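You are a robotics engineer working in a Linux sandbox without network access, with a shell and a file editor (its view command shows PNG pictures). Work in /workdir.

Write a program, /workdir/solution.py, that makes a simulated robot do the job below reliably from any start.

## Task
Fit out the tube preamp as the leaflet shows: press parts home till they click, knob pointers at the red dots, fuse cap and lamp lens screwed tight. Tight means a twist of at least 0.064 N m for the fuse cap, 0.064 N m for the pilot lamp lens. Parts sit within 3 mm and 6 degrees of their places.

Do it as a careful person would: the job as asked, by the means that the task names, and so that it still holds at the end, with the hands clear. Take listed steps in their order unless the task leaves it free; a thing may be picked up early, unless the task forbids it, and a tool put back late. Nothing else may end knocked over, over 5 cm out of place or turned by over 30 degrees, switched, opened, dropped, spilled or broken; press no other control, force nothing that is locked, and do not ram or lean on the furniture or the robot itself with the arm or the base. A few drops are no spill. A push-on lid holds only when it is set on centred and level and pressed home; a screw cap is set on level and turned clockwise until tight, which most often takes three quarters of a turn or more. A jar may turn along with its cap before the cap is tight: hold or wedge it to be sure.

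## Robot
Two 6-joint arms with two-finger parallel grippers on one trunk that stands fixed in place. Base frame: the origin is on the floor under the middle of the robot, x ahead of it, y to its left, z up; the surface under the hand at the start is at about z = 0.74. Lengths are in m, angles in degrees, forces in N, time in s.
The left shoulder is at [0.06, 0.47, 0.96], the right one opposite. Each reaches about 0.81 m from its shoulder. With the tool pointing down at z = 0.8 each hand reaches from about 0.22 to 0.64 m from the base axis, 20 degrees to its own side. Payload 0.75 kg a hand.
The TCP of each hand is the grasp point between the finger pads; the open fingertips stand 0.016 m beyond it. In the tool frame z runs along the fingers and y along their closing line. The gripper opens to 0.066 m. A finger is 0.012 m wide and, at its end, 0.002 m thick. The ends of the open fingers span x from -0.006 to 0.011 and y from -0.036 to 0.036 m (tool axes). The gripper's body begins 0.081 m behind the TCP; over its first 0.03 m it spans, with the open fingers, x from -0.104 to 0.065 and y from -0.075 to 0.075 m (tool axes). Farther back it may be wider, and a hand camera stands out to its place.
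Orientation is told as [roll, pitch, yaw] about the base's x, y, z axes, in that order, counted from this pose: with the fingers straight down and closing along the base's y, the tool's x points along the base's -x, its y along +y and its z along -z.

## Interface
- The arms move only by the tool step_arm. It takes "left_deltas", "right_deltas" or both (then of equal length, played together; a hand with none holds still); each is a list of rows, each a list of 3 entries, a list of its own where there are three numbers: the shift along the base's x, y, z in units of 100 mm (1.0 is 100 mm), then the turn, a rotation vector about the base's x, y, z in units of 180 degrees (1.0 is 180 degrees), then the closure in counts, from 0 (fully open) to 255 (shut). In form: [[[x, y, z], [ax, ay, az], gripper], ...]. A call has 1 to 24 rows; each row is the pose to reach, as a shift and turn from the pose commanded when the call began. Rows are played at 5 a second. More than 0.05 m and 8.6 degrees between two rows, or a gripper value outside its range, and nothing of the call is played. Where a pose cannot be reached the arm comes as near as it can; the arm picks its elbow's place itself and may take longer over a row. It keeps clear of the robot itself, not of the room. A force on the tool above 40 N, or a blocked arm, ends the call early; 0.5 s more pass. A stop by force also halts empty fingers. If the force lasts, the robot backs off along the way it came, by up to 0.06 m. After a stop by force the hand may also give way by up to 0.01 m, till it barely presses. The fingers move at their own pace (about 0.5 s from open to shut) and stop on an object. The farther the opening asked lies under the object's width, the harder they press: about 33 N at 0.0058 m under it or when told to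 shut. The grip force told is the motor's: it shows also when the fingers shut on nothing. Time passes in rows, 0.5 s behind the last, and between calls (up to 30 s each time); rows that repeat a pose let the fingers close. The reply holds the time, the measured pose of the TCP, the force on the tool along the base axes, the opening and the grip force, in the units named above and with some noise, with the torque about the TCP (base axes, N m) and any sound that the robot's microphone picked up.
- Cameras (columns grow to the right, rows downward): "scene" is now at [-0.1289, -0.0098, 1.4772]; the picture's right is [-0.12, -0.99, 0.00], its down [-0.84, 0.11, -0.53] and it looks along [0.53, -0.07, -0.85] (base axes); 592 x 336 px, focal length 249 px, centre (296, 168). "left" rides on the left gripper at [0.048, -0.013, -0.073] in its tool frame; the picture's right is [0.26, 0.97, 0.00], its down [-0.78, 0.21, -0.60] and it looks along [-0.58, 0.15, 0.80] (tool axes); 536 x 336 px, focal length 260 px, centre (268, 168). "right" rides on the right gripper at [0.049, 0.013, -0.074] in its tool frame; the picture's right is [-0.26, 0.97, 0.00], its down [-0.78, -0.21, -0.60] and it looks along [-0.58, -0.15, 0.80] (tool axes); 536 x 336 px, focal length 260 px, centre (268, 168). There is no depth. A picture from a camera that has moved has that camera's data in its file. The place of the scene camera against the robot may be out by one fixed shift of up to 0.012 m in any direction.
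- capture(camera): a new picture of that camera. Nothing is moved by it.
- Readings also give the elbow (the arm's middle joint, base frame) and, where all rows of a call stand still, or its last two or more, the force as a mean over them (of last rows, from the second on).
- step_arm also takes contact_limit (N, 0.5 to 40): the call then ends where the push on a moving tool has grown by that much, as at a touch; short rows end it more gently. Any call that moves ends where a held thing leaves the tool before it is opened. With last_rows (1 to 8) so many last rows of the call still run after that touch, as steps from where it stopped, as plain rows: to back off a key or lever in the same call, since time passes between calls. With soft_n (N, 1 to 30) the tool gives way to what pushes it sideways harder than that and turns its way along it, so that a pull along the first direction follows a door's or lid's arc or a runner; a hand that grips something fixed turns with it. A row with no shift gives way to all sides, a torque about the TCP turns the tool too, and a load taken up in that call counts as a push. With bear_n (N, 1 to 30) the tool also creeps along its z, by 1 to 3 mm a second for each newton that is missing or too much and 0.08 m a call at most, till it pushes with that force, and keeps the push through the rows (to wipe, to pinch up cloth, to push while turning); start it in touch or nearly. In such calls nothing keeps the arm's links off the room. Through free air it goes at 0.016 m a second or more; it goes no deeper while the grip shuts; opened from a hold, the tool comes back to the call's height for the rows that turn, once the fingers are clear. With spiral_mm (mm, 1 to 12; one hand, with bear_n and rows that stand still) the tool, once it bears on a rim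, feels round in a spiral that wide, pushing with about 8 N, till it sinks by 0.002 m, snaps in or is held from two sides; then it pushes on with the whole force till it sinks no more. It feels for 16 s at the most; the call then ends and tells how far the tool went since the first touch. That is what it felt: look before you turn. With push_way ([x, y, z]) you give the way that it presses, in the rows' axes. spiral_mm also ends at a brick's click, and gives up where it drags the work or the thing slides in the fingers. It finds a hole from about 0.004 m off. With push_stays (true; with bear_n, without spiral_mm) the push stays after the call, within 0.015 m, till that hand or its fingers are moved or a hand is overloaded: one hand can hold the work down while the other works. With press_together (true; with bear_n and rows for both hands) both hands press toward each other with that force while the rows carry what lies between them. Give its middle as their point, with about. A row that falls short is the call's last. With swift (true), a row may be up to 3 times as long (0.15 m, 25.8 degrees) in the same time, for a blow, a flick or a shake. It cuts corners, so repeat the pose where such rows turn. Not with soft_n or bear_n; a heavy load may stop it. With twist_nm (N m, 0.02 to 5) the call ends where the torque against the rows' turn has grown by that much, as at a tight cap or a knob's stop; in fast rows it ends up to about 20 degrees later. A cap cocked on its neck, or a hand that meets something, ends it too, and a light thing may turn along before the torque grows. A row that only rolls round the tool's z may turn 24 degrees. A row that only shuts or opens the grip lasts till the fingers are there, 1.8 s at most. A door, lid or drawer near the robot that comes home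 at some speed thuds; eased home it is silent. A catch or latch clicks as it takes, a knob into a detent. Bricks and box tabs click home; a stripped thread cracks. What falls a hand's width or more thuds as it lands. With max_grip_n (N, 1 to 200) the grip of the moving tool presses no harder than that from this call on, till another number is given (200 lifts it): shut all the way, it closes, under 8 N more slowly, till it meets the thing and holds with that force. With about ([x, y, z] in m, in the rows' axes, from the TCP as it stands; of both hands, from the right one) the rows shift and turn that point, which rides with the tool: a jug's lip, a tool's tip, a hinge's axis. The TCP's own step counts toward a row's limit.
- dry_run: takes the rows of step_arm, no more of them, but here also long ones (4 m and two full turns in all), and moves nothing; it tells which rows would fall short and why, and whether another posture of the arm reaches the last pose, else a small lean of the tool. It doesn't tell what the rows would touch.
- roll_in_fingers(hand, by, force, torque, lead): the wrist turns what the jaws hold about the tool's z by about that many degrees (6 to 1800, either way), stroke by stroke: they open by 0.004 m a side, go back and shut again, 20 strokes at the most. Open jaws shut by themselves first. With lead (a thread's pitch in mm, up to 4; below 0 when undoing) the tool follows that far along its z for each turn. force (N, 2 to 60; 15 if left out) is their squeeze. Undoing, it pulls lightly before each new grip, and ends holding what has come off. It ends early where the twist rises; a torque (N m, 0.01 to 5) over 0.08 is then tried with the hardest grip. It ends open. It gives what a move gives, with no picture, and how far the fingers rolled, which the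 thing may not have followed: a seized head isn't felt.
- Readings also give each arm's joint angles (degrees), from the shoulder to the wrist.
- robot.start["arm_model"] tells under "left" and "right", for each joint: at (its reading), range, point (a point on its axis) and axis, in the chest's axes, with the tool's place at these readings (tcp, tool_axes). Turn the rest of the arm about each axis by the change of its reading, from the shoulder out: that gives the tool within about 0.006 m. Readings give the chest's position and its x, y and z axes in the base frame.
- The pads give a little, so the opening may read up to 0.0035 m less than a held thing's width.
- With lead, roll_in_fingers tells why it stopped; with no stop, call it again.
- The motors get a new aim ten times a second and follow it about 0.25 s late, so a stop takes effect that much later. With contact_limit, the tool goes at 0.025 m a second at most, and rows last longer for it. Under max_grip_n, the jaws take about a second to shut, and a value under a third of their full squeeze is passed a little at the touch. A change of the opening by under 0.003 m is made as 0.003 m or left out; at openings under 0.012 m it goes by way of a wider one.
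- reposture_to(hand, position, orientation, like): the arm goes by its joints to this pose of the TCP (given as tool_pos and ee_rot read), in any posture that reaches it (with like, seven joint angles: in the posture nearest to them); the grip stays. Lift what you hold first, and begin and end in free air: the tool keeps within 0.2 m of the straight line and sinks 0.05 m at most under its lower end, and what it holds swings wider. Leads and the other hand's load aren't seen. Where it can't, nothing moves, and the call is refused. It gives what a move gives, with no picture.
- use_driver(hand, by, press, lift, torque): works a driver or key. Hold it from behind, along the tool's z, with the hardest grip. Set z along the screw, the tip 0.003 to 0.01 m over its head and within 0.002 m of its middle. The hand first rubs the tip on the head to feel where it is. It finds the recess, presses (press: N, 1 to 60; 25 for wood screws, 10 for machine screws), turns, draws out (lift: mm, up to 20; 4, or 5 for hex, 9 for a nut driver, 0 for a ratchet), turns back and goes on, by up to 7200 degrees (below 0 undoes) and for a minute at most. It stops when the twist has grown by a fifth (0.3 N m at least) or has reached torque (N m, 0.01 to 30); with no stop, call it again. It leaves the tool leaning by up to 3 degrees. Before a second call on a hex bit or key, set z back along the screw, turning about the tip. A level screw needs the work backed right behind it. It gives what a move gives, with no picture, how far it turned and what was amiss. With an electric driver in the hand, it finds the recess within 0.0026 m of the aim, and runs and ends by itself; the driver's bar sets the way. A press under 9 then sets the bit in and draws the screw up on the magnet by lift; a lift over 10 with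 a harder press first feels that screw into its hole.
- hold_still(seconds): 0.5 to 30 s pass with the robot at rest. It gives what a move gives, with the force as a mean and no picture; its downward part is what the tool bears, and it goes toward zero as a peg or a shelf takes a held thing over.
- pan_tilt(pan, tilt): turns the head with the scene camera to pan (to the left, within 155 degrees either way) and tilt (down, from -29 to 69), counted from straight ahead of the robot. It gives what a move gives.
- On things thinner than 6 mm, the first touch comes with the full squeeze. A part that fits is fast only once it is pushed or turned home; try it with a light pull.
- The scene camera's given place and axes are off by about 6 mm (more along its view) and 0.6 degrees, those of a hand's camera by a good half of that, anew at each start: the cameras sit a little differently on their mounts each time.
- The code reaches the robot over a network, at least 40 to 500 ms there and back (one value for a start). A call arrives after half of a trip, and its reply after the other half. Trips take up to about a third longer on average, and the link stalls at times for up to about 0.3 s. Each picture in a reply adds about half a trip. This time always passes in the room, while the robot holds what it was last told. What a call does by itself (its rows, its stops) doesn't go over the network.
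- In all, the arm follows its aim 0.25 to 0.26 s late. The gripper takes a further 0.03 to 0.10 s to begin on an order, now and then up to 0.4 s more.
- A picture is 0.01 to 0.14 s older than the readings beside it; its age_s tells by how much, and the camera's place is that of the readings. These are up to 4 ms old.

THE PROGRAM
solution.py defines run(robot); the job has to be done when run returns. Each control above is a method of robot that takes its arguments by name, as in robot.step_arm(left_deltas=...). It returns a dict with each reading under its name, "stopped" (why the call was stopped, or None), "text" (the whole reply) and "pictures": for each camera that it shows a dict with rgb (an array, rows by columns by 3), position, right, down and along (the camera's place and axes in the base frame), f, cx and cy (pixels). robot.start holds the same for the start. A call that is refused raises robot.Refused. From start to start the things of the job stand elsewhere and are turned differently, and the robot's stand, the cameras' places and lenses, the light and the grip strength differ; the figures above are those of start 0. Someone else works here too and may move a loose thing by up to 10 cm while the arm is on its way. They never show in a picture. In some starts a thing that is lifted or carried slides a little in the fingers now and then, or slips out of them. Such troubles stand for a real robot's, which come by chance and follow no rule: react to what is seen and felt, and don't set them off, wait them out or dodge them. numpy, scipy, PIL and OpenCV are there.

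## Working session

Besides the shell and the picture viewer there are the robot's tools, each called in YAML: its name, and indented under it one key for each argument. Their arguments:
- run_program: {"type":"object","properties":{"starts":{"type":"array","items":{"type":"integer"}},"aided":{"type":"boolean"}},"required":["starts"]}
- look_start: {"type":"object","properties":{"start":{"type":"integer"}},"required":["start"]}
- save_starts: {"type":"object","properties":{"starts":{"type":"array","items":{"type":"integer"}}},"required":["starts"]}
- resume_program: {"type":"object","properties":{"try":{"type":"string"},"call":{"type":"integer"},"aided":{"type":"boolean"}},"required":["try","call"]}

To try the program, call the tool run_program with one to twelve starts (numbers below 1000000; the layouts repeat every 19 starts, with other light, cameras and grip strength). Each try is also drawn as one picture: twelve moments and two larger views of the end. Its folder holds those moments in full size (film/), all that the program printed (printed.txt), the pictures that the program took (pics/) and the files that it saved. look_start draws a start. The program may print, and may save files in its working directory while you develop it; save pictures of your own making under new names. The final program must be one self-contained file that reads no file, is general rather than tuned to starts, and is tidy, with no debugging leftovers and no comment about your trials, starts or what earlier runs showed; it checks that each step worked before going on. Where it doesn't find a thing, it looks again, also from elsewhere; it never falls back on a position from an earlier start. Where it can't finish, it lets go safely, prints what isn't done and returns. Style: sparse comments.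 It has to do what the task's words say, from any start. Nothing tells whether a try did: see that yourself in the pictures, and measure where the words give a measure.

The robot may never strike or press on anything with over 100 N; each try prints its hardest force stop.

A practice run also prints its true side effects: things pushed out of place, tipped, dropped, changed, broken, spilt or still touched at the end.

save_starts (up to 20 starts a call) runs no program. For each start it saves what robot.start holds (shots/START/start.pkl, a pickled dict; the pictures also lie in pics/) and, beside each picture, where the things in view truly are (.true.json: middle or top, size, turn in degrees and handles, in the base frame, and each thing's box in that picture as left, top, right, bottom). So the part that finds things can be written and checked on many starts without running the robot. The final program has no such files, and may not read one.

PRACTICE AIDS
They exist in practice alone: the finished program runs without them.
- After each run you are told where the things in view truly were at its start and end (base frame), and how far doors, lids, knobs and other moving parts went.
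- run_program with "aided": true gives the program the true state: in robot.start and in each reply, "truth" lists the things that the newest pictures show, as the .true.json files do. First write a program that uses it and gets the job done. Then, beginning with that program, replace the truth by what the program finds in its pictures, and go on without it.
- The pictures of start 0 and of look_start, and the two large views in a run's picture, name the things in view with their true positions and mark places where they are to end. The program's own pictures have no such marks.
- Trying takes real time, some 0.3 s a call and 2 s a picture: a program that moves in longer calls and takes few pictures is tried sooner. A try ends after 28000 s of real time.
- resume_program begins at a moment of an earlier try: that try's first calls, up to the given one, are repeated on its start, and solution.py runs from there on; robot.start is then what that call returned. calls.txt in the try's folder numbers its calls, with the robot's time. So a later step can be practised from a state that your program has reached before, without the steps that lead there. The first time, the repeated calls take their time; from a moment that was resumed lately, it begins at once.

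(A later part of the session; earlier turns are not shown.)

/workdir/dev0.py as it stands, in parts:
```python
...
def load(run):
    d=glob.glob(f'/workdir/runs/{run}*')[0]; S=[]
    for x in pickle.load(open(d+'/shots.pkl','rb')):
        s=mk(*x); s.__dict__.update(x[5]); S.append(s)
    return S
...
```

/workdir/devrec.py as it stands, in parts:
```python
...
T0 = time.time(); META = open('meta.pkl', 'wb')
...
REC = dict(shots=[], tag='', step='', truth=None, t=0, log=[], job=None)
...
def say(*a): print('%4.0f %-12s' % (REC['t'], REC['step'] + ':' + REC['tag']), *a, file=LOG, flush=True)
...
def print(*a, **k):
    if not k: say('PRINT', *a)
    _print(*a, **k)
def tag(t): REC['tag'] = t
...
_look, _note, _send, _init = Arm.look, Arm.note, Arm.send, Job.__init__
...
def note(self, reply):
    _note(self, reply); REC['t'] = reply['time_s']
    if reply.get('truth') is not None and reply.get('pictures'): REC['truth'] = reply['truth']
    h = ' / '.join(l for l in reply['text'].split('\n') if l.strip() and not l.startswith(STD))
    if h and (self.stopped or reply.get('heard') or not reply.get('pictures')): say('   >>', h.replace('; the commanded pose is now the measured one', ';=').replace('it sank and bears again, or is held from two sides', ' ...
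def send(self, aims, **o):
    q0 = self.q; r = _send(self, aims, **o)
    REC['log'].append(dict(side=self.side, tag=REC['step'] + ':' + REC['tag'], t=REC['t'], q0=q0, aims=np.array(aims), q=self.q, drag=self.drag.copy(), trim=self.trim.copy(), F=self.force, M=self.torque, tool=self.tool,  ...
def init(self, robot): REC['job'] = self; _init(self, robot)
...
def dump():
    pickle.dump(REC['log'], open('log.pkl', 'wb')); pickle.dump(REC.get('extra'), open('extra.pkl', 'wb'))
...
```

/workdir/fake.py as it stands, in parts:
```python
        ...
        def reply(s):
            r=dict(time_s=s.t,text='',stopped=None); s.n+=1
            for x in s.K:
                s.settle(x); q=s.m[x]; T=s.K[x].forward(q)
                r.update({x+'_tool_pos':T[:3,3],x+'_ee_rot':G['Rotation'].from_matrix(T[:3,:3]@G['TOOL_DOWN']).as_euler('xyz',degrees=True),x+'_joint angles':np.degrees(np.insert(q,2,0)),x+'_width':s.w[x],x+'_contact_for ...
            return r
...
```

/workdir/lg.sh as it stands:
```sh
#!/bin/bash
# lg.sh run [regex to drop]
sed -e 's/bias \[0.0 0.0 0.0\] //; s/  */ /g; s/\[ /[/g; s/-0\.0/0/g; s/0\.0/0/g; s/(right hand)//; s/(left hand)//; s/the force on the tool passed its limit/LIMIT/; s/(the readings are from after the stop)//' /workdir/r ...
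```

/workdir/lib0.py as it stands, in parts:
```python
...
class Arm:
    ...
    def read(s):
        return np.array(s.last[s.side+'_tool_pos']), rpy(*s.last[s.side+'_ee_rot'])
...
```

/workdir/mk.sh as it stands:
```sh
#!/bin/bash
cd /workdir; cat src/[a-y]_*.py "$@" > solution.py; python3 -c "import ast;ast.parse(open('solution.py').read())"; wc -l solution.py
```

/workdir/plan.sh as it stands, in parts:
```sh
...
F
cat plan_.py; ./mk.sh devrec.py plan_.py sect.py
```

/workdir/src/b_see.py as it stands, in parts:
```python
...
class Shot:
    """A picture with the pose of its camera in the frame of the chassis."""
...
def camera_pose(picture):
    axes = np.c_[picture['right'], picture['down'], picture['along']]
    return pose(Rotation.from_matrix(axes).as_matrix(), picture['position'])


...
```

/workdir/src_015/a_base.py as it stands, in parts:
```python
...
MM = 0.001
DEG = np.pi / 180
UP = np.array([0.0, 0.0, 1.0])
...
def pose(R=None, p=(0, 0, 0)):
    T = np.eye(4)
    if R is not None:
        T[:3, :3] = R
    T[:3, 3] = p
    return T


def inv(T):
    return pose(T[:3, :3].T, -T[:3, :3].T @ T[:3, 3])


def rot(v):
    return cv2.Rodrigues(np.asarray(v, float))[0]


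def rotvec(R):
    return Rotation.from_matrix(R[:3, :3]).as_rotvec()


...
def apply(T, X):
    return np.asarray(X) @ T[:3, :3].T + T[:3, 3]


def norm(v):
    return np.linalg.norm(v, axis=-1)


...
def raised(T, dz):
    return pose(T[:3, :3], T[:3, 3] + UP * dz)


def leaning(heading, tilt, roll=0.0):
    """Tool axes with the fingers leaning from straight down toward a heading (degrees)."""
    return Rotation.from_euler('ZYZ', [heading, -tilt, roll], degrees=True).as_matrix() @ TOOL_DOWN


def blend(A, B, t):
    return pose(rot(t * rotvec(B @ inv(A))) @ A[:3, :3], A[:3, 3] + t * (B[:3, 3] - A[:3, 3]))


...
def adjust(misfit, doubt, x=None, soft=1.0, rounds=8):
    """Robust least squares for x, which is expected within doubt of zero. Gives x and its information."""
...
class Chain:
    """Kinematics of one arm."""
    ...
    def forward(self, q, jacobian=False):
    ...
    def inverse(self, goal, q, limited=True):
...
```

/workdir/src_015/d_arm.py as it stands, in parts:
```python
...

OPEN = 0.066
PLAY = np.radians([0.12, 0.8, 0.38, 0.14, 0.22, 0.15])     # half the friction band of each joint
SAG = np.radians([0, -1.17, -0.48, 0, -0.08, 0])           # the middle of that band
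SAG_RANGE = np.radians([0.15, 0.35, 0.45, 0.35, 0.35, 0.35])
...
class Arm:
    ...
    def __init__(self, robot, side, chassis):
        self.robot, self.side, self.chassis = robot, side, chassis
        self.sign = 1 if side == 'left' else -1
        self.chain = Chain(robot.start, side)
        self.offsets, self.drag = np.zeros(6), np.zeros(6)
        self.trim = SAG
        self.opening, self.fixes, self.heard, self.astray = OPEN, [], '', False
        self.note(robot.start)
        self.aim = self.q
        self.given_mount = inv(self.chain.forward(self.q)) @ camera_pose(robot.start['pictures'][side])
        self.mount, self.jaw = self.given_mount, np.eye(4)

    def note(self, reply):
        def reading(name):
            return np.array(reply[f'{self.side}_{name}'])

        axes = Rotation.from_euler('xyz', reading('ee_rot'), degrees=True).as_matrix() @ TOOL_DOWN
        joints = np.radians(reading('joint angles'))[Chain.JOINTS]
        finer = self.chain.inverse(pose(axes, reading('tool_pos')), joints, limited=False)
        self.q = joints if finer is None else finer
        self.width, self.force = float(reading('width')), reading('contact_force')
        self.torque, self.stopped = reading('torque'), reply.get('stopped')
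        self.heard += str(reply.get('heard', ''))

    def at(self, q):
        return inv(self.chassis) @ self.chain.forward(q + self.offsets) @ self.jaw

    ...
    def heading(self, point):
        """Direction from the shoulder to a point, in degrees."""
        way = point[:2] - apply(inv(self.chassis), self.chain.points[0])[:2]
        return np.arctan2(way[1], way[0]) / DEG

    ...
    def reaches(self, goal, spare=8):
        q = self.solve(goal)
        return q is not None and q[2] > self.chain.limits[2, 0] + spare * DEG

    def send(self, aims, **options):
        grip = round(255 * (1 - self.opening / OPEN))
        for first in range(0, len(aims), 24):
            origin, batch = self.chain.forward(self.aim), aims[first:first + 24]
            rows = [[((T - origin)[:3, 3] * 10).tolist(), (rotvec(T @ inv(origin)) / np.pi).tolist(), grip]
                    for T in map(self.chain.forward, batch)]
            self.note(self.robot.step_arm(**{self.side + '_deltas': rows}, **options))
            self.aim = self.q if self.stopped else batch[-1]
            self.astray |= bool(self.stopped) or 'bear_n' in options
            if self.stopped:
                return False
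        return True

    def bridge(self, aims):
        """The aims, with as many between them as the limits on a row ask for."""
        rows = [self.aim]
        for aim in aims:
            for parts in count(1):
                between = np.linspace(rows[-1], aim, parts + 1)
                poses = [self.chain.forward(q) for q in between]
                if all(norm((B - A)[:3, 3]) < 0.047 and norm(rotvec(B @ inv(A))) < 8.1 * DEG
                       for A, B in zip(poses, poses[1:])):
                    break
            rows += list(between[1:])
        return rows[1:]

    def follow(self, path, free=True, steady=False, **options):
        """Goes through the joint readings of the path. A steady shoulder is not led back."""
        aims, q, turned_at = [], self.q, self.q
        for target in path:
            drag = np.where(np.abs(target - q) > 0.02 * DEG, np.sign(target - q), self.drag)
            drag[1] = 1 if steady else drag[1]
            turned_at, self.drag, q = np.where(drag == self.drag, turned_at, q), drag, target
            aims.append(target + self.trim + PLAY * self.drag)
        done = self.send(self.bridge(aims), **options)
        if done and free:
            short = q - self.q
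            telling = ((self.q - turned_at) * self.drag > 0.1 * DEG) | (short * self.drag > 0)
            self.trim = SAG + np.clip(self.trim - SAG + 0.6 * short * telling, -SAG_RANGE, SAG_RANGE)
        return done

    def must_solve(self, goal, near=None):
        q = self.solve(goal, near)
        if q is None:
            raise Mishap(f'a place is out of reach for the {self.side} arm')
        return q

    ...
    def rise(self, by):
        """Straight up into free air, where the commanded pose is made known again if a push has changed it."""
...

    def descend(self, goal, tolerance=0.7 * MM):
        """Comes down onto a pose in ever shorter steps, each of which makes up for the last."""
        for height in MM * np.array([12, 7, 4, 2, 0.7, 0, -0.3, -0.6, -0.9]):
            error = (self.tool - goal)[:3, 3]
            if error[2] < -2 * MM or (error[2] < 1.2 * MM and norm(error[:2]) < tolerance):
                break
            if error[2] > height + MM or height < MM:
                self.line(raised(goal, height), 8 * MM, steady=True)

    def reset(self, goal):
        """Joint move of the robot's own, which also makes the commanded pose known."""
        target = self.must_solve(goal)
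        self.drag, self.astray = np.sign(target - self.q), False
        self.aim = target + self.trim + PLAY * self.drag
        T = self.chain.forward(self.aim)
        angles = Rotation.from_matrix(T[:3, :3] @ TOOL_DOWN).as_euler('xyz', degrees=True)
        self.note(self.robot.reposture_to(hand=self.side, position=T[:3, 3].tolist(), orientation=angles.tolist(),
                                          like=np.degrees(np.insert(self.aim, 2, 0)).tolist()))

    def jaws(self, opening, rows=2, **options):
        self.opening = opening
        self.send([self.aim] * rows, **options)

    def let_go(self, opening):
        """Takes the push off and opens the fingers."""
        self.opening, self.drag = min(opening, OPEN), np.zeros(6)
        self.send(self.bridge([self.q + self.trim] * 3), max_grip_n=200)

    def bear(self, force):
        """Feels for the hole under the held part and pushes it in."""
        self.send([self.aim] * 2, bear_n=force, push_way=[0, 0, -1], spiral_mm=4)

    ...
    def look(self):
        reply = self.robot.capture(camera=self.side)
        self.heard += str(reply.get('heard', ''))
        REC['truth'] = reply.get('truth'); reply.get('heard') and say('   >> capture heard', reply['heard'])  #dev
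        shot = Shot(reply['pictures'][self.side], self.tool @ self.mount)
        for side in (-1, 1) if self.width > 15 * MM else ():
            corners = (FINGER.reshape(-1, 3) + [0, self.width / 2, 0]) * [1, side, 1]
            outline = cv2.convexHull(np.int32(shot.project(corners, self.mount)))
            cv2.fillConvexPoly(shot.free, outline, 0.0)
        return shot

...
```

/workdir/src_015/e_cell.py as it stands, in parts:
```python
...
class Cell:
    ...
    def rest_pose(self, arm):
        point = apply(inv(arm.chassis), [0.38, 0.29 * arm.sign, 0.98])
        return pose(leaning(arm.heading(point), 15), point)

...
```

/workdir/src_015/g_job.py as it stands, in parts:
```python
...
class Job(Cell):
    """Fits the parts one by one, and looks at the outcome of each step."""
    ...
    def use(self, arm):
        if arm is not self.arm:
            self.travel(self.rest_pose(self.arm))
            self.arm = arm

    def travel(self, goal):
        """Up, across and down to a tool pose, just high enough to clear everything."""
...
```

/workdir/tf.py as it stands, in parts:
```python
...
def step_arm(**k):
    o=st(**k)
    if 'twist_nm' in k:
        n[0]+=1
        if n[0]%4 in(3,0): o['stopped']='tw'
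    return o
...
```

View /workdir/v/a.png

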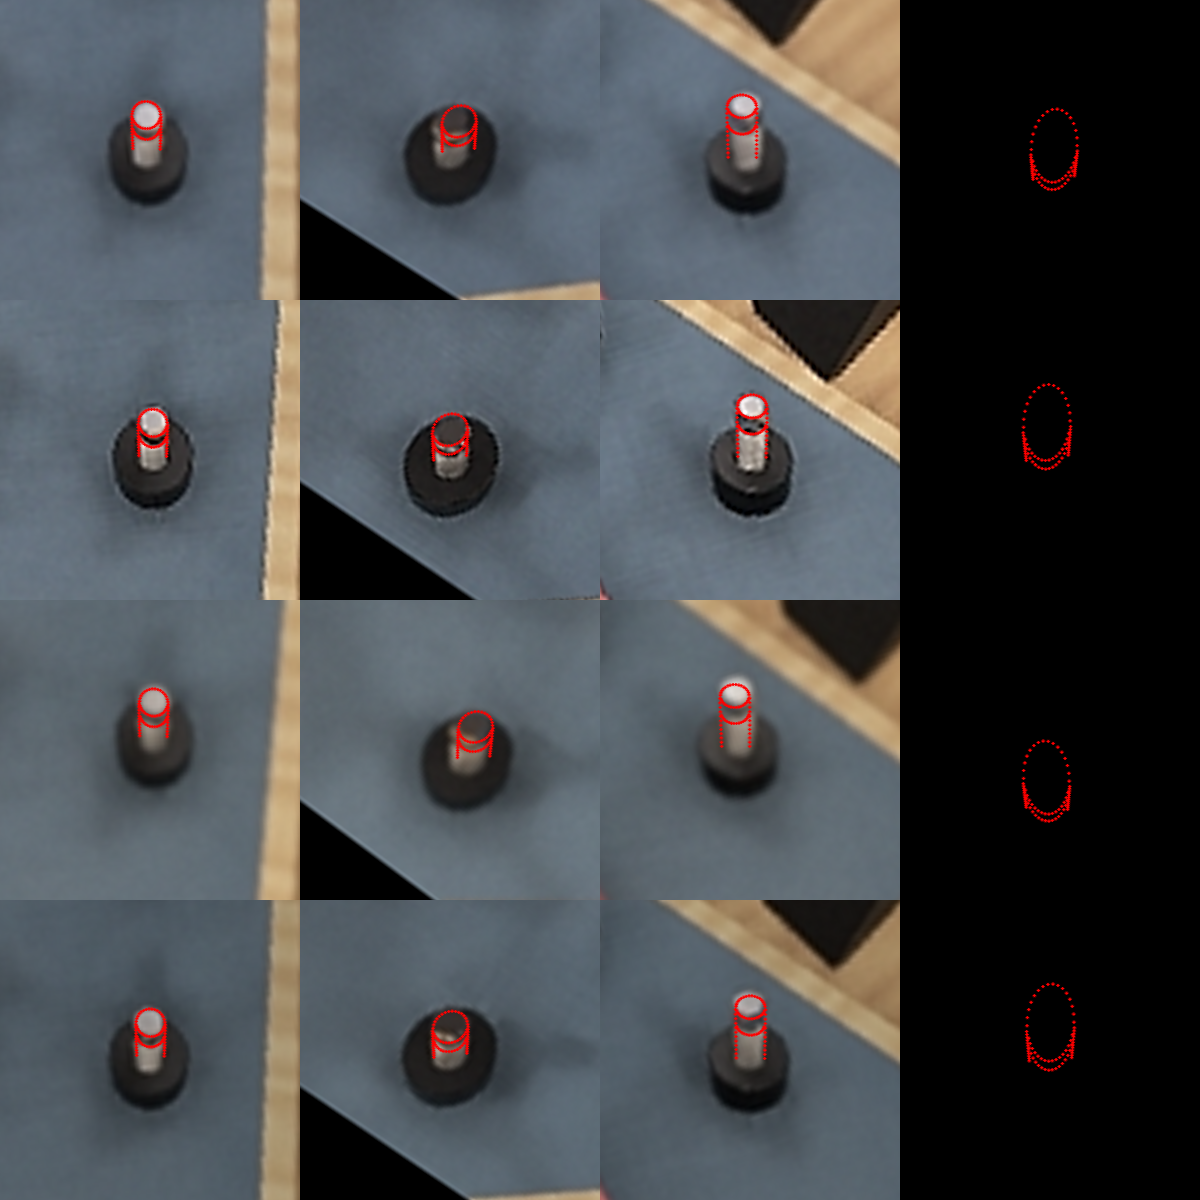

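```bash
cd /workdir && for r in 11 13 14; do ./lg.sh 015_start$r zzz 230 | grep -B2 -A2 LIMIT; done; python3 - <<'F'
import pickle,numpy as np
np.set_printoptions(precision=1,suppress=True,linewidth=220,floatmode='fixed')
D=180/np.pi
for r in (11,14):
    L=pickle.load(open(f'runs/015_start{r}/log.pkl','rb'))
    for e in L:
        if e['tag'].endswith('down') and len(e['aims'])<=5: print(r,'%5.1f %s n%d'%(e['t'],e['tag'],len(e['aims'])),'dq',((e['q']-e['q0'])*D),'aim-q',((e['aims'][-1]-e['q'])*D),'F',e['F'],'el %.0f'%(e['q'][2]*D),'w %.0f'%(e['w']*1e3))
F
```

```text
 261 tube V4:down >> heard: snap
 261 tube V4:down push 14 [0.7 -20.7 35.7] [9.5 -9.1 18.7]
 262 tube V4:down >> stopped in row 2 : LIMIT at 40 N ;=
 262 tube V4:after inspect 0.79 [0 -0.1 -0.2 0 0.6 0] | err [0.3 -0.1 -0.2] yaw -23 tilt 0
 266 tube V4:after DONE latched True
 262 knob LEVEL1:down >> heard: snap
 262 knob LEVEL1:down push 19 [-63.0 78.7 22.5] [7.5 -6.0 25.3]
 262 knob LEVEL1:down >> stopped in row 1 : LIMIT at 40 N ;=
 262 knob LEVEL1:after inspect 0.74 [-0.1 -0.1 -0.8 0.2 0 -0.8] | err [-0.1 -0.2 -0.3] yaw -1 tilt 0
 266 knob LEVEL1:after DONE latched True
11 133.4 recti RECTIF:down n4 dq [-0.0 -0.0  0.9  0.3 -1.5 -0.4] aim-q [ 0.2 -0.2  0.4  0.3 -0.6 -0.3] F [ 5.3 -2.4 11.9] el 35 w 28
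11 134.9 recti RECTIF:down n4 dq [-0.0  0.3  0.1  0.2  0.1 -0.3] aim-q [ 0.0 -0.5  0.4 -0.1 -0.0  0.0] F [-15.4  10.1   2.2] el 35 w 28
11 137.1 recti RECTIF:down n4 dq [-0.1  0.2 -0.2  0.3  0.1 -0.4] aim-q [ 0.1  0.5  1.2 -0.4  0.4  0.2] F [-9.7  6.9 10.9] el 35 w 28
11 138.6 recti RECTIF:down n4 dq [ 0.0 -0.2  0.5 -0.1  0.0 -0.1] aim-q [-0.0  1.9  1.2 -0.3  0.9 -0.1] F [-12.3  10.0  18.1] el 36 w 28
11 140.1 recti RECTIF:down n4 dq [-0.0  1.6 -0.4  0.3  0.5 -0.3] aim-q [ 0.0 -3.1  0.2 -0.1 -0.8  0.0] F [ 5.9 -4.7 -6.5] el 35 w 43
11 172.7 trans INPUT2:down n3 dq [ 0.0  0.0  1.0 -0.2 -1.3  0.1] aim-q [ 0.1 -0.4  0.0 -0.1 -0.3  0.5] F [11.9 -8.0 10.4] el 40 w 35
11 174.9 trans INPUT2:down n4 dq [ 0.0 -0.1  0.2 -0.0 -0.1  0.0] aim-q [ 0.0  0.7  0.8 -0.1  0.5  0.3] F [12.1 -8.6 15.0] el 40 w 35
11 176.4 trans INPUT2:down n4 dq [-0.0  0.2 -0.2 -0.0  0.3  0.1] aim-q [ 0.0  1.3  1.7 -0.1  0.3  0.2] F [-9.9  7.1 17.0] el 40 w 35
11 177.9 trans INPUT2:down n4 dq [-0.1  1.7 -1.2 -0.0  0.7 -0.0] aim-q [ 0.1 -3.3  1.0 -0.2 -0.9  0.3] F [ 2.3 -1.4 -6.5] el 39 w 50
11 222.1 trans INPUT1:down n3 dq [-0.0 -0.0  0.7  0.1 -1.0  0.0] aim-q [-0.1 -0.2  0.3  0.2 -0.4 -0.1] F [ 4.1 -1.7  9.5] el 40 w 35
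11 224.2 trans INPUT1:down n4 dq [-0.0  0.1 -0.2  0.1  0.2 -0.1] aim-q [ 0.0  0.6  1.2 -0.1 -0.0  0.1] F [ 4.3 -1.2 14.7] el 40 w 35
11 225.8 trans INPUT1:down n4 dq [ 0.1  0.1  0.1 -0.2  0.0 -0.3] aim-q [-0.1  1.6  1.4  0.1  0.3  0.3] F [-0.9  0.6 20.6] el 40 w 35
11 227.1 trans INPUT1:down n3 dq [0.0 1.1 0.3 0.1 0.3 0.2] aim-q [-0.0 -2.4 -0.3 -0.0 -0.5 -0.2] F [16.5 -8.4 -4.8] el 40 w 50
11 257.5 tube V4:down n3 dq [ 0.0 -0.0  0.8  0.0 -1.1 -0.1] aim-q [ 0.1 -0.1 -0.8 -0.2  0.1 -0.1] F [ 2.3 -1.8  4.2] el 43 w 19
11 259.5 tube V4:down n4 dq [-0.1  0.1 -0.2  0.3  0.3 -0.3] aim-q [ 0.1  0.6  0.3 -0.3  0.6  0.3] F [-9.0  8.5  9.8] el 43 w 19
11 261.0 tube V4:down n4 dq [ 0.0  0.3 -0.3 -0.1  0.2 -0.0] aim-q [-0.0  1.4  1.1  0.1  1.0 -0.1] F [ 9.5 -9.1 18.7] el 42 w 19
11 262.0 tube V4:down n4 dq [-0.0  1.2  0.8  0.1  0.6 -0.2] aim-q [ 0.0 -2.5 -1.7 -0.1 -0.3  0.1] F [-6.1  5.6  1.6] el 43 w 34
11 296.2 tube V3:down n3 dq [ 0.0 -0.2  1.1 -0.0 -1.6  0.1] aim-q [-0.2 -0.1 -0.3 -0.1  0.1  0.0] F [ 3.5 -3.8  4.8] el 48 w 19
11 298.3 tube V3:down n4 dq [-0.0  0.5 -0.4 -0.0  0.1  0.1] aim-q [-0.0  0.1  1.3  0.1  0.0 -0.1] F [ 7.6 -6.8 11.8] el 48 w 19
11 299.8 tube V3:down n4 dq [-0.0 -0.2  0.6  0.1 -0.7 -0.1] aim-q [-0.0  1.6  0.9 -0.0  1.0  0.0] F [-1.6  2.4 15.4] el 49 w 19
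11 301.1 tube V3:down n3 dq [ 0.0  0.4  1.6 -0.0 -1.0  0.0] aim-q [-0.1 -2.0 -1.7  0.0  0.6 -0.0] F [10.1 -7.8 -6.5] el 50 w 34
14 155.7 knob GAIN1:down n5 dq [-0.1  1.4  0.3  0.0 -1.6 -0.1] aim-q [-0.2 -0.3  0.1 -0.0 -0.5  0.2] F [ 0.5 -1.0  8.0] el 79 w 27
14 157.4 knob GAIN1:down n4 dq [-0.1  0.1 -0.1  0.3  0.1 -0.2] aim-q [-0.0  0.7  0.4 -0.0  0.3  0.1] F [-4.5  3.4 12.2] el 79 w 27
14 158.9 knob GAIN1:down n4 dq [-0.0  0.1  0.1  0.1 -0.2 -0.2] aim-q [-0.1  1.4  0.6  0.3  0.1  0.1] F [-2.7  1.7 20.1] el 79 w 27
14 160.1 knob GAIN1:down n3 dq [-0.1 -0.0 -0.2  0.3  0.2 -0.0] aim-q [-0.0 -1.0 -0.4 -0.1 -0.0 -0.1] F [ 3.3 -2.4 -1.1] el 79 w 41
14 257.1 knob LEVEL1:down n5 dq [-0.0  1.1  0.9  0.2 -2.1 -0.4] aim-q [ 0.0 -0.1 -0.1  0.2 -0.3  0.0] F [ 0.9 -0.7  6.0] el 81 w 23
14 258.9 knob LEVEL1:down n4 dq [-0.0  0.0 -0.0  0.2  0.0 -0.2] aim-q [-0.1  0.6  0.7 -0.3  0.3  0.3] F [ 2.3 -3.2 11.1] el 81 w 23
14 260.3 knob LEVEL1:down n4 dq [ 0.0 -0.0  0.0 -0.1 -0.1 -0.0] aim-q [-0.1  1.5  1.1 -0.2  0.5  0.0] F [-2.3  0.8 18.4] el 81 w 23
14 261.7 knob LEVEL1:down n4 dq [-0.0  0.2 -0.1  0.0 -0.2 -0.0] aim-q [-0.1  1.9  1.6 -0.4  0.7  0.0] F [ 7.5 -6.0 25.3] el 81 w 23
14 262.5 knob LEVEL1:down n3 dq [-0.4  0.3  0.4 -0.1 -0.1  0.2] aim-q [ 0.3 -1.5 -0.7  0.2 -0.0 -0.2] F [-0.2 -0.3  0.6] el 81 w 39
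14 302.9 knob GAIN2:down n4 dq [ 0.0  0.5 -0.8 -0.1  0.1  0.3] aim-q [-0.3 -0.6  2.1 -0.1 -2.2  0.3] F [ 1.7  3.8 18.6] el 35 w 27
14 304.3 knob GAIN2:down n4 dq [-0.0  0.1 -0.2  0.1  0.1 -0.1] aim-q [-0.1 -0.3  0.9 -0.1 -0.1  0.4] F [ -8.7 -13.2   8.3] el 35 w 26
14 307.5 knob GAIN2:down n2 dq [-0.0  0.7 -0.5  0.2  0.5  0.4] aim-q [-0.1 -1.1  1.4 -0.3 -0.6  0.0] F [0.7 1.3 1.3] el 35 w 26
14 309.2 knob GAIN2:down n3 dq [-0.0 -0.2 -0.3 -0.0 -0.1  0.2] aim-q [-0.1 -1.3  0.3  0.0 -0.2  0.1] F [-2.7 -3.6 -4.4] el 34 w 42
14 358.9 knob LEVEL2:down n4 dq [ 0.0  0.5  1.0  0.2 -2.0 -0.1] aim-q [ 0.1 -0.5  0.3 -0.1 -0.3  0.2] F [ 9.5 10.2  7.1] el 42 w 23
14 360.8 knob LEVEL2:down n4 dq [ 0.0 -0.2  0.5  0.1 -0.1  0.1] aim-q [-0.0  0.8  0.6 -0.2  0.3 -0.1] F [-8.0 -9.8 11.4] el 43 w 23
14 362.2 knob LEVEL2:down n4 dq [ 0.1 -0.3  0.7 -0.2 -0.6  0.1] aim-q [-0.1  1.8  0.9 -0.0  1.0 -0.1] F [-7.5 -8.6 16.8] el 43 w 23
14 363.6 knob LEVEL2:down n4 dq [-0.0  0.2 -0.2  0.0 -0.1 -0.0] aim-q [-0.0  2.1  2.2 -0.3  0.6  0.1] F [ 4.6  6.6 24.0] el 43 w 23
14 365.0 knob LEVEL2:down n4 dq [ 0.1  0.2  0.6 -0.0 -0.8 -0.1] aim-q [-0.1 -1.7 -0.6  0.0  0.4  0.1] F [16.3 19.8 -1.1] el 44 w 39
```

```bash
cd /workdir && python3 - <<'F'
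s=open('src/d_arm.py').read()
def rep(a,b,new):
    global s
    i=s.index(a); j=s.index(b,i); s=s[:i]+new+s[j:]
rep("        self.given_mount = inv(self.chain.forward(self.q))","\n    def note",'''        self.told_mount = inv(self.chain.forward(self.q)) @ camera_pose(robot.start['pictures'][side])
        self.mount = self.given_mount = self.told_mount
        self.jaw, self.looks = np.eye(4), 1
''')
rep("    def send(","    def bridge",'''    def send(self, aims, then=None, **options):
        """Plays joint aims as rows. With then, three more rows bring the fingers to that opening."""
        steps = [(aim, self.opening) for aim in aims]
        if then is not None:
            self.opening = min(then, OPEN)
            steps += [(aims[-1] if aims else self.aim, self.opening)] * 3
        for first in range(0, len(steps), 24):
            origin, rows = self.chain.forward(self.aim), []
            for aim, opening in steps[first:first + 24]:
                T = self.chain.forward(aim)
                rows.append([((T - origin)[:3, 3] * 10).tolist(), (rotvec(T @ inv(origin)) / np.pi).tolist(),
                             round(255 * (1 - opening / OPEN))])
            self.note(self.robot.step_arm(**{self.side + '_deltas': rows}, **options))
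            self.aim = self.q if self.stopped else aim
            self.astray |= bool(self.stopped) or 'bear_n' in options
            if self.stopped:
                return False
        return True

''')
rep("    def follow(","    def must_solve",'''    def follow(self, path, free=True, still=(), **options):
        """Goes through the joint readings of the path. Joints that are to be still rest within their friction."""
        moving = ~np.isin(np.arange(6), still)
        aims, q, turned_at, rest = [], self.q, self.q, self.aim - 0.6 * PLAY * self.drag
        for target in path:
            drag = moving * np.where(np.abs(target - q) > 0.02 * DEG, np.sign(target - q), self.drag)
            turned_at, self.drag, q = np.where(drag == self.drag, turned_at, q), drag, target
            aims.append(np.where(moving, target + self.trim + PLAY * self.drag, rest))
        done = self.send(self.bridge(aims), **options)
        if done and free:
            short = q - self.q
            telling = ((self.q - turned_at) * self.drag > 0.1 * DEG) | (short * self.drag > 0)
            self.trim = SAG + np.clip(self.trim - SAG + 0.6 * short * telling, -SAG_RANGE, SAG_RANGE)
        return done

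''')
rep("    def descend(","    def reset",'''    def steer(self, q, goal, point, still):
        """Joint readings near q that put a point of the tool where the goal has it, with some joints left still."""
        scatter = MM * np.array([0.1, 0.1, 30 if SHOULDER in still else 0.1])

        def misfit(v):
            T = self.at(q + v)
            return np.r_[(apply(T, point) - apply(goal, point)) / scatter, rotvec(T @ inv(goal)) / (0.4 * DEG)]

        return q + adjust(misfit, np.where(np.isin(np.arange(6), still), 1e-5, 1), soft=1e9)[0]

    def above(self, goal, point, height):
        """The pose from which the hand can sink onto the goal with a still elbow."""
        return self.at(self.steer(self.must_solve(goal), raised(goal, height), point, [ELBOW]))

    def sink(self, goal, point, free=True):
        """Brings a point of the tool down to its place. The elbow stays still, for it moves in jerks."""
        gap = (apply(self.tool, point) - apply(goal, point))[2]
        heights = [gap * t for t in np.linspace(1, 0, int(abs(gap) / ((7 if free else 3) * MM)) + 2)[1:]]
        return self.follow([self.steer(self.q, raised(goal, height), point, [ELBOW]) for height in heights], free, [ELBOW])

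    def centre(self, goal, point, tolerance):
        """Brings a point of the tool over its place by the light joints alone."""
        for _ in range(4):
            if norm((apply(self.tool, point) - apply(goal, point))[:2]) < tolerance:
                break
            self.follow([self.steer(self.q, goal, point, [SHOULDER, ELBOW])], True, [SHOULDER, ELBOW])

''')
rep("    def jaws(","    def bear",'''    def let_go(self, opening):
        """Takes the push off, then opens the fingers."""
        self.drag = np.zeros(6)
        self.send(self.bridge(list(np.linspace(self.aim, self.q + self.trim, 4)[1:])), opening)

''')
rep("        shot = Shot(reply['pictures'][self.side], self.tool @ self.mount)","        for side in (-1, 1) if self.width",'''        picture, self.looks = reply['pictures'][self.side], self.looks + 1
        told = camera_pose(picture)
        self.told_mount = blend(self.told_mount, inv(self.chain.forward(self.q)) @ told, 1 / self.looks)
        finer = self.chain.inverse(told @ inv(self.told_mount), self.q, limited=False)
        self.q = self.q if finer is None else finer
        shot = Shot(picture, self.tool @ self.mount)
''')
s=s.replace("OPEN = 0.066\n","OPEN = 0.066\nSHOULDER, ELBOW = 1, 2\n")
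open('src/d_arm.py','w').write(s)
s=open('devrec.py').read()
s=s.replace("def send(self, aims, **o):\n    q0 = self.q; r = _send(self, aims, **o)","def send(self, aims, then=None, **o):\n    q0 = self.q; r = _send(self, aims, then, **o)").replace("aims=np.array(aims)","aims=np.array(aims if len(aims) else [self.aim]), raw=self.raw")
s=s.replace("_note(self, reply); REC['t']","_note(self, reply); self.raw = np.radians(reply[self.side + '_joint angles'])[Chain.JOINTS]; REC['t']")
open('devrec.py','w').write(s)
F
cat > air.py <<'F'
def run(robot):
    rng = np.random.default_rng(1); R = REC['extra'] = []
    try:
        job = Job(robot)
        for arm in job.arms: arm.reset(job.rest_pose(arm))
        for arm, spots in ((job.right, [(-58, -131, 60, 0), (-50, -335, 30, 0), (-58, -83, 50, 8), (-185, -50, 0, 8), (150, -275, 60, 16)]),
                           (job.left, [(62, -22, 70, 32), (-40, 300, 60, 12), (2, 28, 60, 16), (-62, 128, 50, 0), (-185, -50, 0, 24)])):
            job.use(arm); arm.opening = .03
            for x, y, z, tilt in spots * 2:
                p = MM * np.array([x, y, z]); goal = pose(leaning(arm.heading(p) + rng.uniform(-15, 15), tilt), p); pt = MM * np.array([0, 0, 35])
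                if not arm.reaches(goal, 5): say('skip', x, y); continue
                o = []
                def rec(g, name):
                    e = (apply(arm.tool, pt) - apply(g, pt)) / MM; h = arm.heading(p) * DEG
                    o.append('%s %s' % (name, rot(-UP * h) @ e))
                tag('travel'); job.travel(arm.above(goal, pt, .03)); rec(raised(goal, .03), 'arr')
                goal = pose(None, MM * np.r_[rng.uniform(-2.5, 2.5, 2), 0]) @ goal
                tag('sink1'); arm.sink(raised(goal, .012), pt); rec(raised(goal, .012), 's1')
                tag('sink2'); arm.sink(raised(goal, .006), pt); rec(raised(goal, .006), 's2')
                tag('centre'); t = REC['t']; arm.centre(goal, pt, .4 * MM); rec(raised(goal, .006), 'c%.0f' % (REC['t'] - t))
                tag('plunge'); arm.sink(raised(goal, -.004), pt, False); rec(raised(goal, -.004), 'pl')
                say(arm.side[0], x, y, *o, 'tilt %.1f' % (norm(rotvec(arm.tool @ inv(goal))) / DEG))
                tag('rise'); arm.rise(.03)
        job.travel(job.rest_pose(job.arm))
    except Exception: print(traceback.format_exc())
    finally: say('wall %.0f' % (time.time() - T0)); dump()
F
./mk.sh devrec.py air.py
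```

```text
1569 solution.py
```

run_program:
  starts: [15,16]

```text
start 15: the program ran to its end; ended at 265 s after 155 calls; force stops 0; side effects: none; picture: runs/016_start15/film.png
truly, at the start (base frame, m): preamp chassis middle [0.523, 0.064, 0.808], turned -91.0 degrees; small vacuum tube middle [0.487, 0.365, 0.788], turned -91.0 degrees; tube shield middle [0.67, -0.153, 0.783], turned -91.0 degrees; small vacuum tube middle [0.486, 0.3, 0.788], turned -91.0 degrees; tube shield middle [0.669, -0.213, 0.783], turned -91.0 degrees; small vacuum tube middle [0.547, 0.364, 0.788], turned -91.0 degrees; tube shield middle [0.608, -0.152, 0.783], turned -91.0 degrees; small vacuum tube middle [0.546, 0.299, 0.788], turned -91.0 degrees; tube shield middle [0.607, -0.212, 0.783], turned -91.0 degrees; input transformer middle [0.617, 0.368, 0.788], turned -91.0 degrees; input transformer middle [0.616, 0.293, 0.788], turned -91.0 degrees; large rectifier tube middle [0.68, 0.33, 0.8], turned -91.0 degrees; gain knob middle [0.535, -0.151, 0.761], turned -91.0 degrees; level knob middle [0.534, -0.211, 0.761], turned -91.0 degrees; gain knob middle [0.47, -0.15, 0.761], turned -91.0 degrees; level knob middle [0.469, -0.21, 0.761], turned -91.0 degrees
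truly, at the end (base frame, m): preamp chassis middle [0.523, 0.064, 0.808], turned -91.0 degrees; ceramic fuse middle [0.469, -0.27, 0.768], turned -91.0 degrees; small vacuum tube middle [0.487, 0.365, 0.788], turned -91.0 degrees; tube shield middle [0.67, -0.153, 0.783], turned -91.0 degrees; small vacuum tube middle [0.486, 0.3, 0.788], turned -91.0 degrees; tube shield middle [0.669, -0.213, 0.783], turned -91.0 degrees; small vacuum tube middle [0.547, 0.364, 0.788], turned -91.0 degrees; tube shield middle [0.608, -0.152, 0.783], turned -91.0 degrees; small vacuum tube middle [0.546, 0.299, 0.788], turned -91.0 degrees; tube shield middle [0.607, -0.212, 0.783], turned -91.0 degrees; input transformer middle [0.617, 0.368, 0.788], turned -91.0 degrees; input transformer middle [0.616, 0.293, 0.788], turned -91.0 degrees; large rectifier tube middle [0.68, 0.33, 0.8], turned -91.0 degrees; gain knob middle [0.535, -0.151, 0.761], turned -91.0 degrees; level knob middle [0.534, -0.211, 0.761], turned -91.0 degrees; gain knob middle [0.47, -0.15, 0.761], turned -91.0 degrees

start 16: the program ran to its end; ended at 261 s after 153 calls; force stops 0; side effects: none; picture: runs/016_start16/film.png
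truly, at the start (base frame, m): preamp chassis middle [0.529, 0.05, 0.808], turned -90.0 degrees; small vacuum tube middle [0.489, 0.35, 0.788], turned -90.0 degrees; tube shield middle [0.679, -0.165, 0.783], turned -90.0 degrees; small vacuum tube middle [0.489, 0.285, 0.788], turned -90.0 degrees; tube shield middle [0.679, -0.225, 0.783], turned -90.0 degrees; small vacuum tube middle [0.549, 0.35, 0.788], turned -90.0 degrees; tube shield middle [0.617, -0.165, 0.783], turned -90.0 degrees; small vacuum tube middle [0.549, 0.285, 0.788], turned -90.0 degrees; tube shield middle [0.617, -0.225, 0.783], turned -90.0 degrees; input transformer middle [0.619, 0.355, 0.788], turned -90.0 degrees; input transformer middle [0.619, 0.28, 0.788], turned -90.0 degrees; large rectifier tube middle [0.682, 0.318, 0.8], turned -90.0 degrees; gain knob middle [0.544, -0.165, 0.761], turned -90.0 degrees; level knob middle [0.544, -0.225, 0.761], turned -90.0 degrees; gain knob middle [0.479, -0.165, 0.761], turned -90.0 degrees; level knob middle [0.479, -0.225, 0.761], turned -90.0 degrees
truly, at the end (base frame, m): preamp chassis middle [0.529, 0.05, 0.808], turned -90.0 degrees; ceramic fuse middle [0.479, -0.285, 0.768], turned -90.0 degrees; small vacuum tube middle [0.489, 0.35, 0.788], turned -90.0 degrees; tube shield middle [0.679, -0.165, 0.783], turned -90.0 degrees; small vacuum tube middle [0.489, 0.285, 0.788], turned -90.0 degrees; tube shield middle [0.679, -0.225, 0.783], turned -90.0 degrees; small vacuum tube middle [0.549, 0.35, 0.788], turned -90.0 degrees; tube shield middle [0.617, -0.165, 0.783], turned -90.0 degrees; small vacuum tube middle [0.549, 0.285, 0.788], turned -90.0 degrees; tube shield middle [0.617, -0.225, 0.783], turned -90.0 degrees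; input transformer middle [0.619, 0.355, 0.788], turned -90.0 degrees; input transformer middle [0.619, 0.28, 0.788], turned -90.0 degrees; large rectifier tube middle [0.682, 0.318, 0.8], turned -90.0 degrees; gain knob middle [0.544, -0.165, 0.761], turned -90.0 degrees; level knob middle [0.544, -0.225, 0.761], turned -90.0 degrees; gain knob middle [0.479, -0.165, 0.761], turned -90.0 degrees
```

```bash
cd /workdir; cut -c19- runs/016_start15/log.txt | sed 's/  */ /g'; cat > t2.py <<'F'
import pickle,sys,glob,numpy as np
np.set_printoptions(precision=2,suppress=True,linewidth=220,floatmode='fixed')
D=180/np.pi; L=[]
for r in glob.glob(f'runs/{sys.argv[1]}*/log.pkl'): L+=pickle.load(open(r,'rb'))
for tag in ('travel','sink1','sink2','centre','plunge'):
    E=[e for e in L if e['tag'].endswith(tag)]
    print(tag,len(E))
    for j in range(6):
        o=[]
        for sg in (1,-1,0):
            X=np.array([[(e['aims'][-1]-e['q'])[j],(e['aims'][-1]-e['raw'])[j],(e['q']-e['q0'])[j]] for e in E if e['drag'][j]==sg])*D
            if len(X)>3: o.append('drag%+d n%d aim-q %.2f±%.2f raw %.2f±%.2f dq %.2f±%.2f'%(sg,len(X),*np.c_[X.mean(0),X.std(0)].ravel()))
        print('  j',j,' | '.join(o))
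F
python3 t2.py 016
```

```text
r -58 -131 arr [ 0.1 -1.4 -0.1] s1 [1.2 0.7 2.2] s2 [0.7 1.4 1.0] c5 [ 1.9 -0.4 2.2] pl [ 1.1 -1.1 0.2] tilt 0.5
r -50 -335 arr [1.3 2.5 0.7] s1 [ 1.0 -0.4 0.4] s2 [-1.9 -0.3 -1.8] c5 [-0.4 -0.1 -1.8] pl [ 1.6 -0.1 1.9] tilt 0.2
r -58 -83 arr [ 0.8 -0.1 -0.4] s1 [ 0.5 -1.2 -0.4] s2 [ 0.2 -0.2 -0.8] c0 [ 0.2 -0.2 -0.8] pl [ 1.7 -1.2 -0.7] tilt 0.4
r -185 -50 arr [-1.8 -0.9 -2.9] s1 [-2.0 0.3 0.1] s2 [1.3 0.2 1.4] c5 [-1.1 -0.2 0.0] pl [ 1.5 -0.1 2.4] tilt 0.7
skip 150 -275
r -58 -131 arr [1.3 1.3 0.4] s1 [-0.1 1.2 -0.7] s2 [ 0.3 -0.8 0.8] c5 [ 0.1 -0.3 3.1] pl [-0.9 -0.3 -1.5] tilt 0.6
r -50 -335 arr [-0.4 1.1 0.5] s1 [-0.4 -0.9 1.1] s2 [-0.5 -0.0 -0.7] c5 [ 1.5 -0.6 -0.4] pl [2.2 0.3 2.6] tilt 0.5
r -58 -83 arr [-0.3 -2.3 -1.0] s1 [-0.2 0.5 -0.3] s2 [-0.4 0.3 -3.2] c5 [ 0.5 0.5 -7.3] pl [1.8 0.4 1.5] tilt 0.2
r -185 -50 arr [-0.4 -1.1 -0.5] s1 [1.2 1.3 3.7] s2 [ 1.0 -0.8 2.6] c5 [-0.1 -0.6 1.8] pl [1.0 0.5 0.3] tilt 1.6
skip 150 -275
l 62 -22 arr [ 0.4 1.5 -3.1] s1 [-0.6 -0.8 0.9] s2 [-0.9 -0.1 -3.0] c5 [ 1.1 -0.5 0.2] pl [1.5 0.3 0.8] tilt 0.3
l -40 300 arr [ 2.5 -0.9 4.1] s1 [-0.5 -0.2 -2.2] s2 [-1.1 -0.5 -1.2] c4 [-0.1 -0.1 -1.1] pl [0.3 0.5 3.3] tilt 0.4
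l 2 28 arr [-0.8 1.1 -4.3] s1 [ 0.9 -0.4 0.8] s2 [ 0.5 -0.2 0.9] c5 [0.6 0.3 1.1] pl [ 0.3 0.6 -0.3] tilt 0.1
l -62 128 arr [0.2 0.6 1.3] s1 [ 0.9 -0.5 0.0] s2 [-0.4 -0.7 0.5] c2 [-0.2 0.2 0.3] pl [-0.2 0.1 0.1] tilt 0.6
l -185 -50 arr [0.3 1.3 0.7] s1 [-0.7 -0.7 -0.1] s2 [-0.8 0.5 -0.6] c5 [ 0.5 -0.5 -1.2] pl [-1.3 0.8 -1.6] tilt 0.8
l 62 -22 arr [-0.6 1.8 -3.9] s1 [-0.3 1.8 -0.5] s2 [-0.5 -0.1 -2.1] c4 [-0.1 -0.0 -3.1] pl [ 0.4 -0.8 0.3] tilt 0.2
l -40 300 arr [-0.1 0.0 3.3] s1 [ 0.0 -0.9 -2.1] s2 [ 3.0 -1.2 2.6] c2 [-0.2 -0.1 1.6] pl [ 0.4 -1.0 -0.3] tilt 0.6
l 2 28 arr [ 0.5 0.7 -4.3] s1 [0.6 0.3 1.2] s2 [-0.9 -1.5 -2.3] c5 [-0.7 -0.5 -4.2] pl [1.0 0.4 0.1] tilt 0.7
l -62 128 arr [-0.1 -1.0 1.1] s1 [0.5 0.5 0.3] s2 [-0.7 0.6 -0.2] c5 [ 0.0 0.2 -1.3] pl [0.5 0.3 2.4] tilt 0.9
l -185 -50 arr [ 0.2 -0.3 -0.1] s1 [ 0.2 -1.1 -0.8] s2 [-1.1 -1.2 -0.9] c2 [-0.4 -0.1 -0.6] pl [0.7 0.3 1.7] tilt 0.5
wall 367
travel 38
  j 0 drag+1 n21 aim-q 0.17±0.09 raw 0.18±0.09 dq 19.67±5.79 | drag-1 n17 aim-q -0.15±0.10 raw -0.15±0.10 dq -19.13±10.06
  j 1 drag+1 n16 aim-q -0.58±0.25 raw -0.58±0.23 dq 28.86±18.57 | drag-1 n22 aim-q -2.03±0.32 raw -2.03±0.33 dq -14.94±15.72
  j 2 drag+1 n23 aim-q 0.08±0.49 raw 0.11±0.52 dq 29.00±27.40 | drag-1 n15 aim-q -0.56±0.48 raw -0.53±0.45 dq -50.97±12.02
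  j 3 drag+1 n21 aim-q 0.03±0.12 raw 0.04±0.12 dq 1.97±1.75 | drag-1 n17 aim-q -0.11±0.15 raw -0.11±0.13 dq -3.70±3.17
  j 4 drag+1 n17 aim-q -0.01±0.26 raw -0.02±0.26 dq 14.37±7.59 | drag-1 n21 aim-q -0.27±0.42 raw -0.27±0.42 dq -16.50±16.69
  j 5 drag+1 n19 aim-q 0.13±0.22 raw 0.13±0.20 dq 12.81±10.51 | drag-1 n19 aim-q -0.08±0.19 raw -0.07±0.21 dq -10.28±8.32
sink1 38
  j 0 drag+1 n20 aim-q 0.10±0.08 raw 0.11±0.08 dq 0.20±0.17 | drag-1 n18 aim-q -0.14±0.06 raw -0.16±0.08 dq -0.13±0.09
  j 1 drag+1 n38 aim-q -0.29±0.20 raw -0.28±0.22 dq 1.83±0.65
  j 2 drag+0 n38 aim-q -0.50±0.39 raw -0.50±0.39 dq 0.28±0.67
  j 3 drag+1 n15 aim-q 0.06±0.14 raw 0.09±0.15 dq 0.11±0.23 | drag-1 n23 aim-q -0.01±0.14 raw -0.00±0.14 dq -0.35±0.35
  j 4 drag-1 n38 aim-q 0.06±0.35 raw 0.06±0.34 dq -1.40±0.64
  j 5 drag+1 n23 aim-q 0.03±0.20 raw 0.04±0.19 dq 0.34±0.47 | drag-1 n15 aim-q -0.09±0.19 raw -0.10±0.16 dq -0.17±0.23
sink2 38
  j 0 drag+1 n13 aim-q 0.13±0.05 raw 0.14±0.06 dq 0.04±0.05 | drag-1 n25 aim-q -0.16±0.07 raw -0.16±0.08 dq -0.04±0.06
  j 1 drag+1 n37 aim-q -0.40±0.22 raw -0.40±0.22 dq 0.78±0.22
  j 2 drag+0 n38 aim-q -0.43±0.34 raw -0.41±0.36 dq -0.07±0.36
  j 3 drag+1 n27 aim-q 0.12±0.17 raw 0.11±0.17 dq 0.22±0.19 | drag-1 n11 aim-q -0.07±0.13 raw -0.09±0.11 dq -0.30±0.22
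  j 4 drag-1 n35 aim-q -0.18±0.26 raw -0.19±0.26 dq -0.24±0.41
  j 5 drag+1 n18 aim-q 0.12±0.13 raw 0.15±0.13 dq 0.22±0.25 | drag-1 n20 aim-q -0.20±0.23 raw -0.18±0.20 dq -0.22±0.25
centre 108
  j 0 drag+1 n49 aim-q 0.13±0.07 raw 0.12±0.08 dq 0.03±0.04 | drag-1 n59 aim-q -0.15±0.07 raw -0.15±0.07 dq -0.03±0.05
  j 1 drag+0 n108 aim-q -0.96±0.25 raw -0.96±0.25 dq 0.01±0.08
  j 2 drag+0 n108 aim-q -0.40±0.33 raw -0.38±0.34 dq -0.02±0.24
  j 3 drag+1 n61 aim-q 0.17±0.15 raw 0.17±0.15 dq 0.15±0.19 | drag-1 n47 aim-q -0.14±0.16 raw -0.13±0.17 dq -0.20±0.20
  j 4 drag+1 n41 aim-q 0.21±0.25 raw 0.20±0.24 dq 0.24±0.35 | drag-1 n67 aim-q -0.30±0.25 raw -0.33±0.26 dq -0.17±0.25
  j 5 drag+1 n50 aim-q 0.14±0.18 raw 0.14±0.19 dq 0.16±0.23 | drag-1 n58 aim-q -0.17±0.16 raw -0.17±0.15 dq -0.18±0.23
plunge 38
  j 0 drag+1 n22 aim-q 0.10±0.06 raw 0.11±0.06 dq 0.04±0.06 | drag-1 n16 aim-q -0.13±0.07 raw -0.12±0.08 dq -0.07±0.08
  j 1 drag+1 n38 aim-q -0.30±0.21 raw -0.30±0.21 dq 0.99±0.34
  j 2 drag+0 n38 aim-q -0.50±0.26 raw -0.49±0.26 dq 0.14±0.39
  j 3 drag+1 n17 aim-q 0.12±0.14 raw 0.10±0.15 dq 0.22±0.23 | drag-1 n21 aim-q -0.05±0.13 raw -0.06±0.12 dq -0.29±0.27
  j 4 drag-1 n38 aim-q -0.01±0.25 raw -0.02±0.24 dq -0.91±0.34
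  j 5 drag+1 n20 aim-q 0.04±0.15 raw 0.09±0.15 dq 0.37±0.38 | drag-1 n18 aim-q -0.07±0.21 raw -0.06±0.23 dq -0.26±0.28
```

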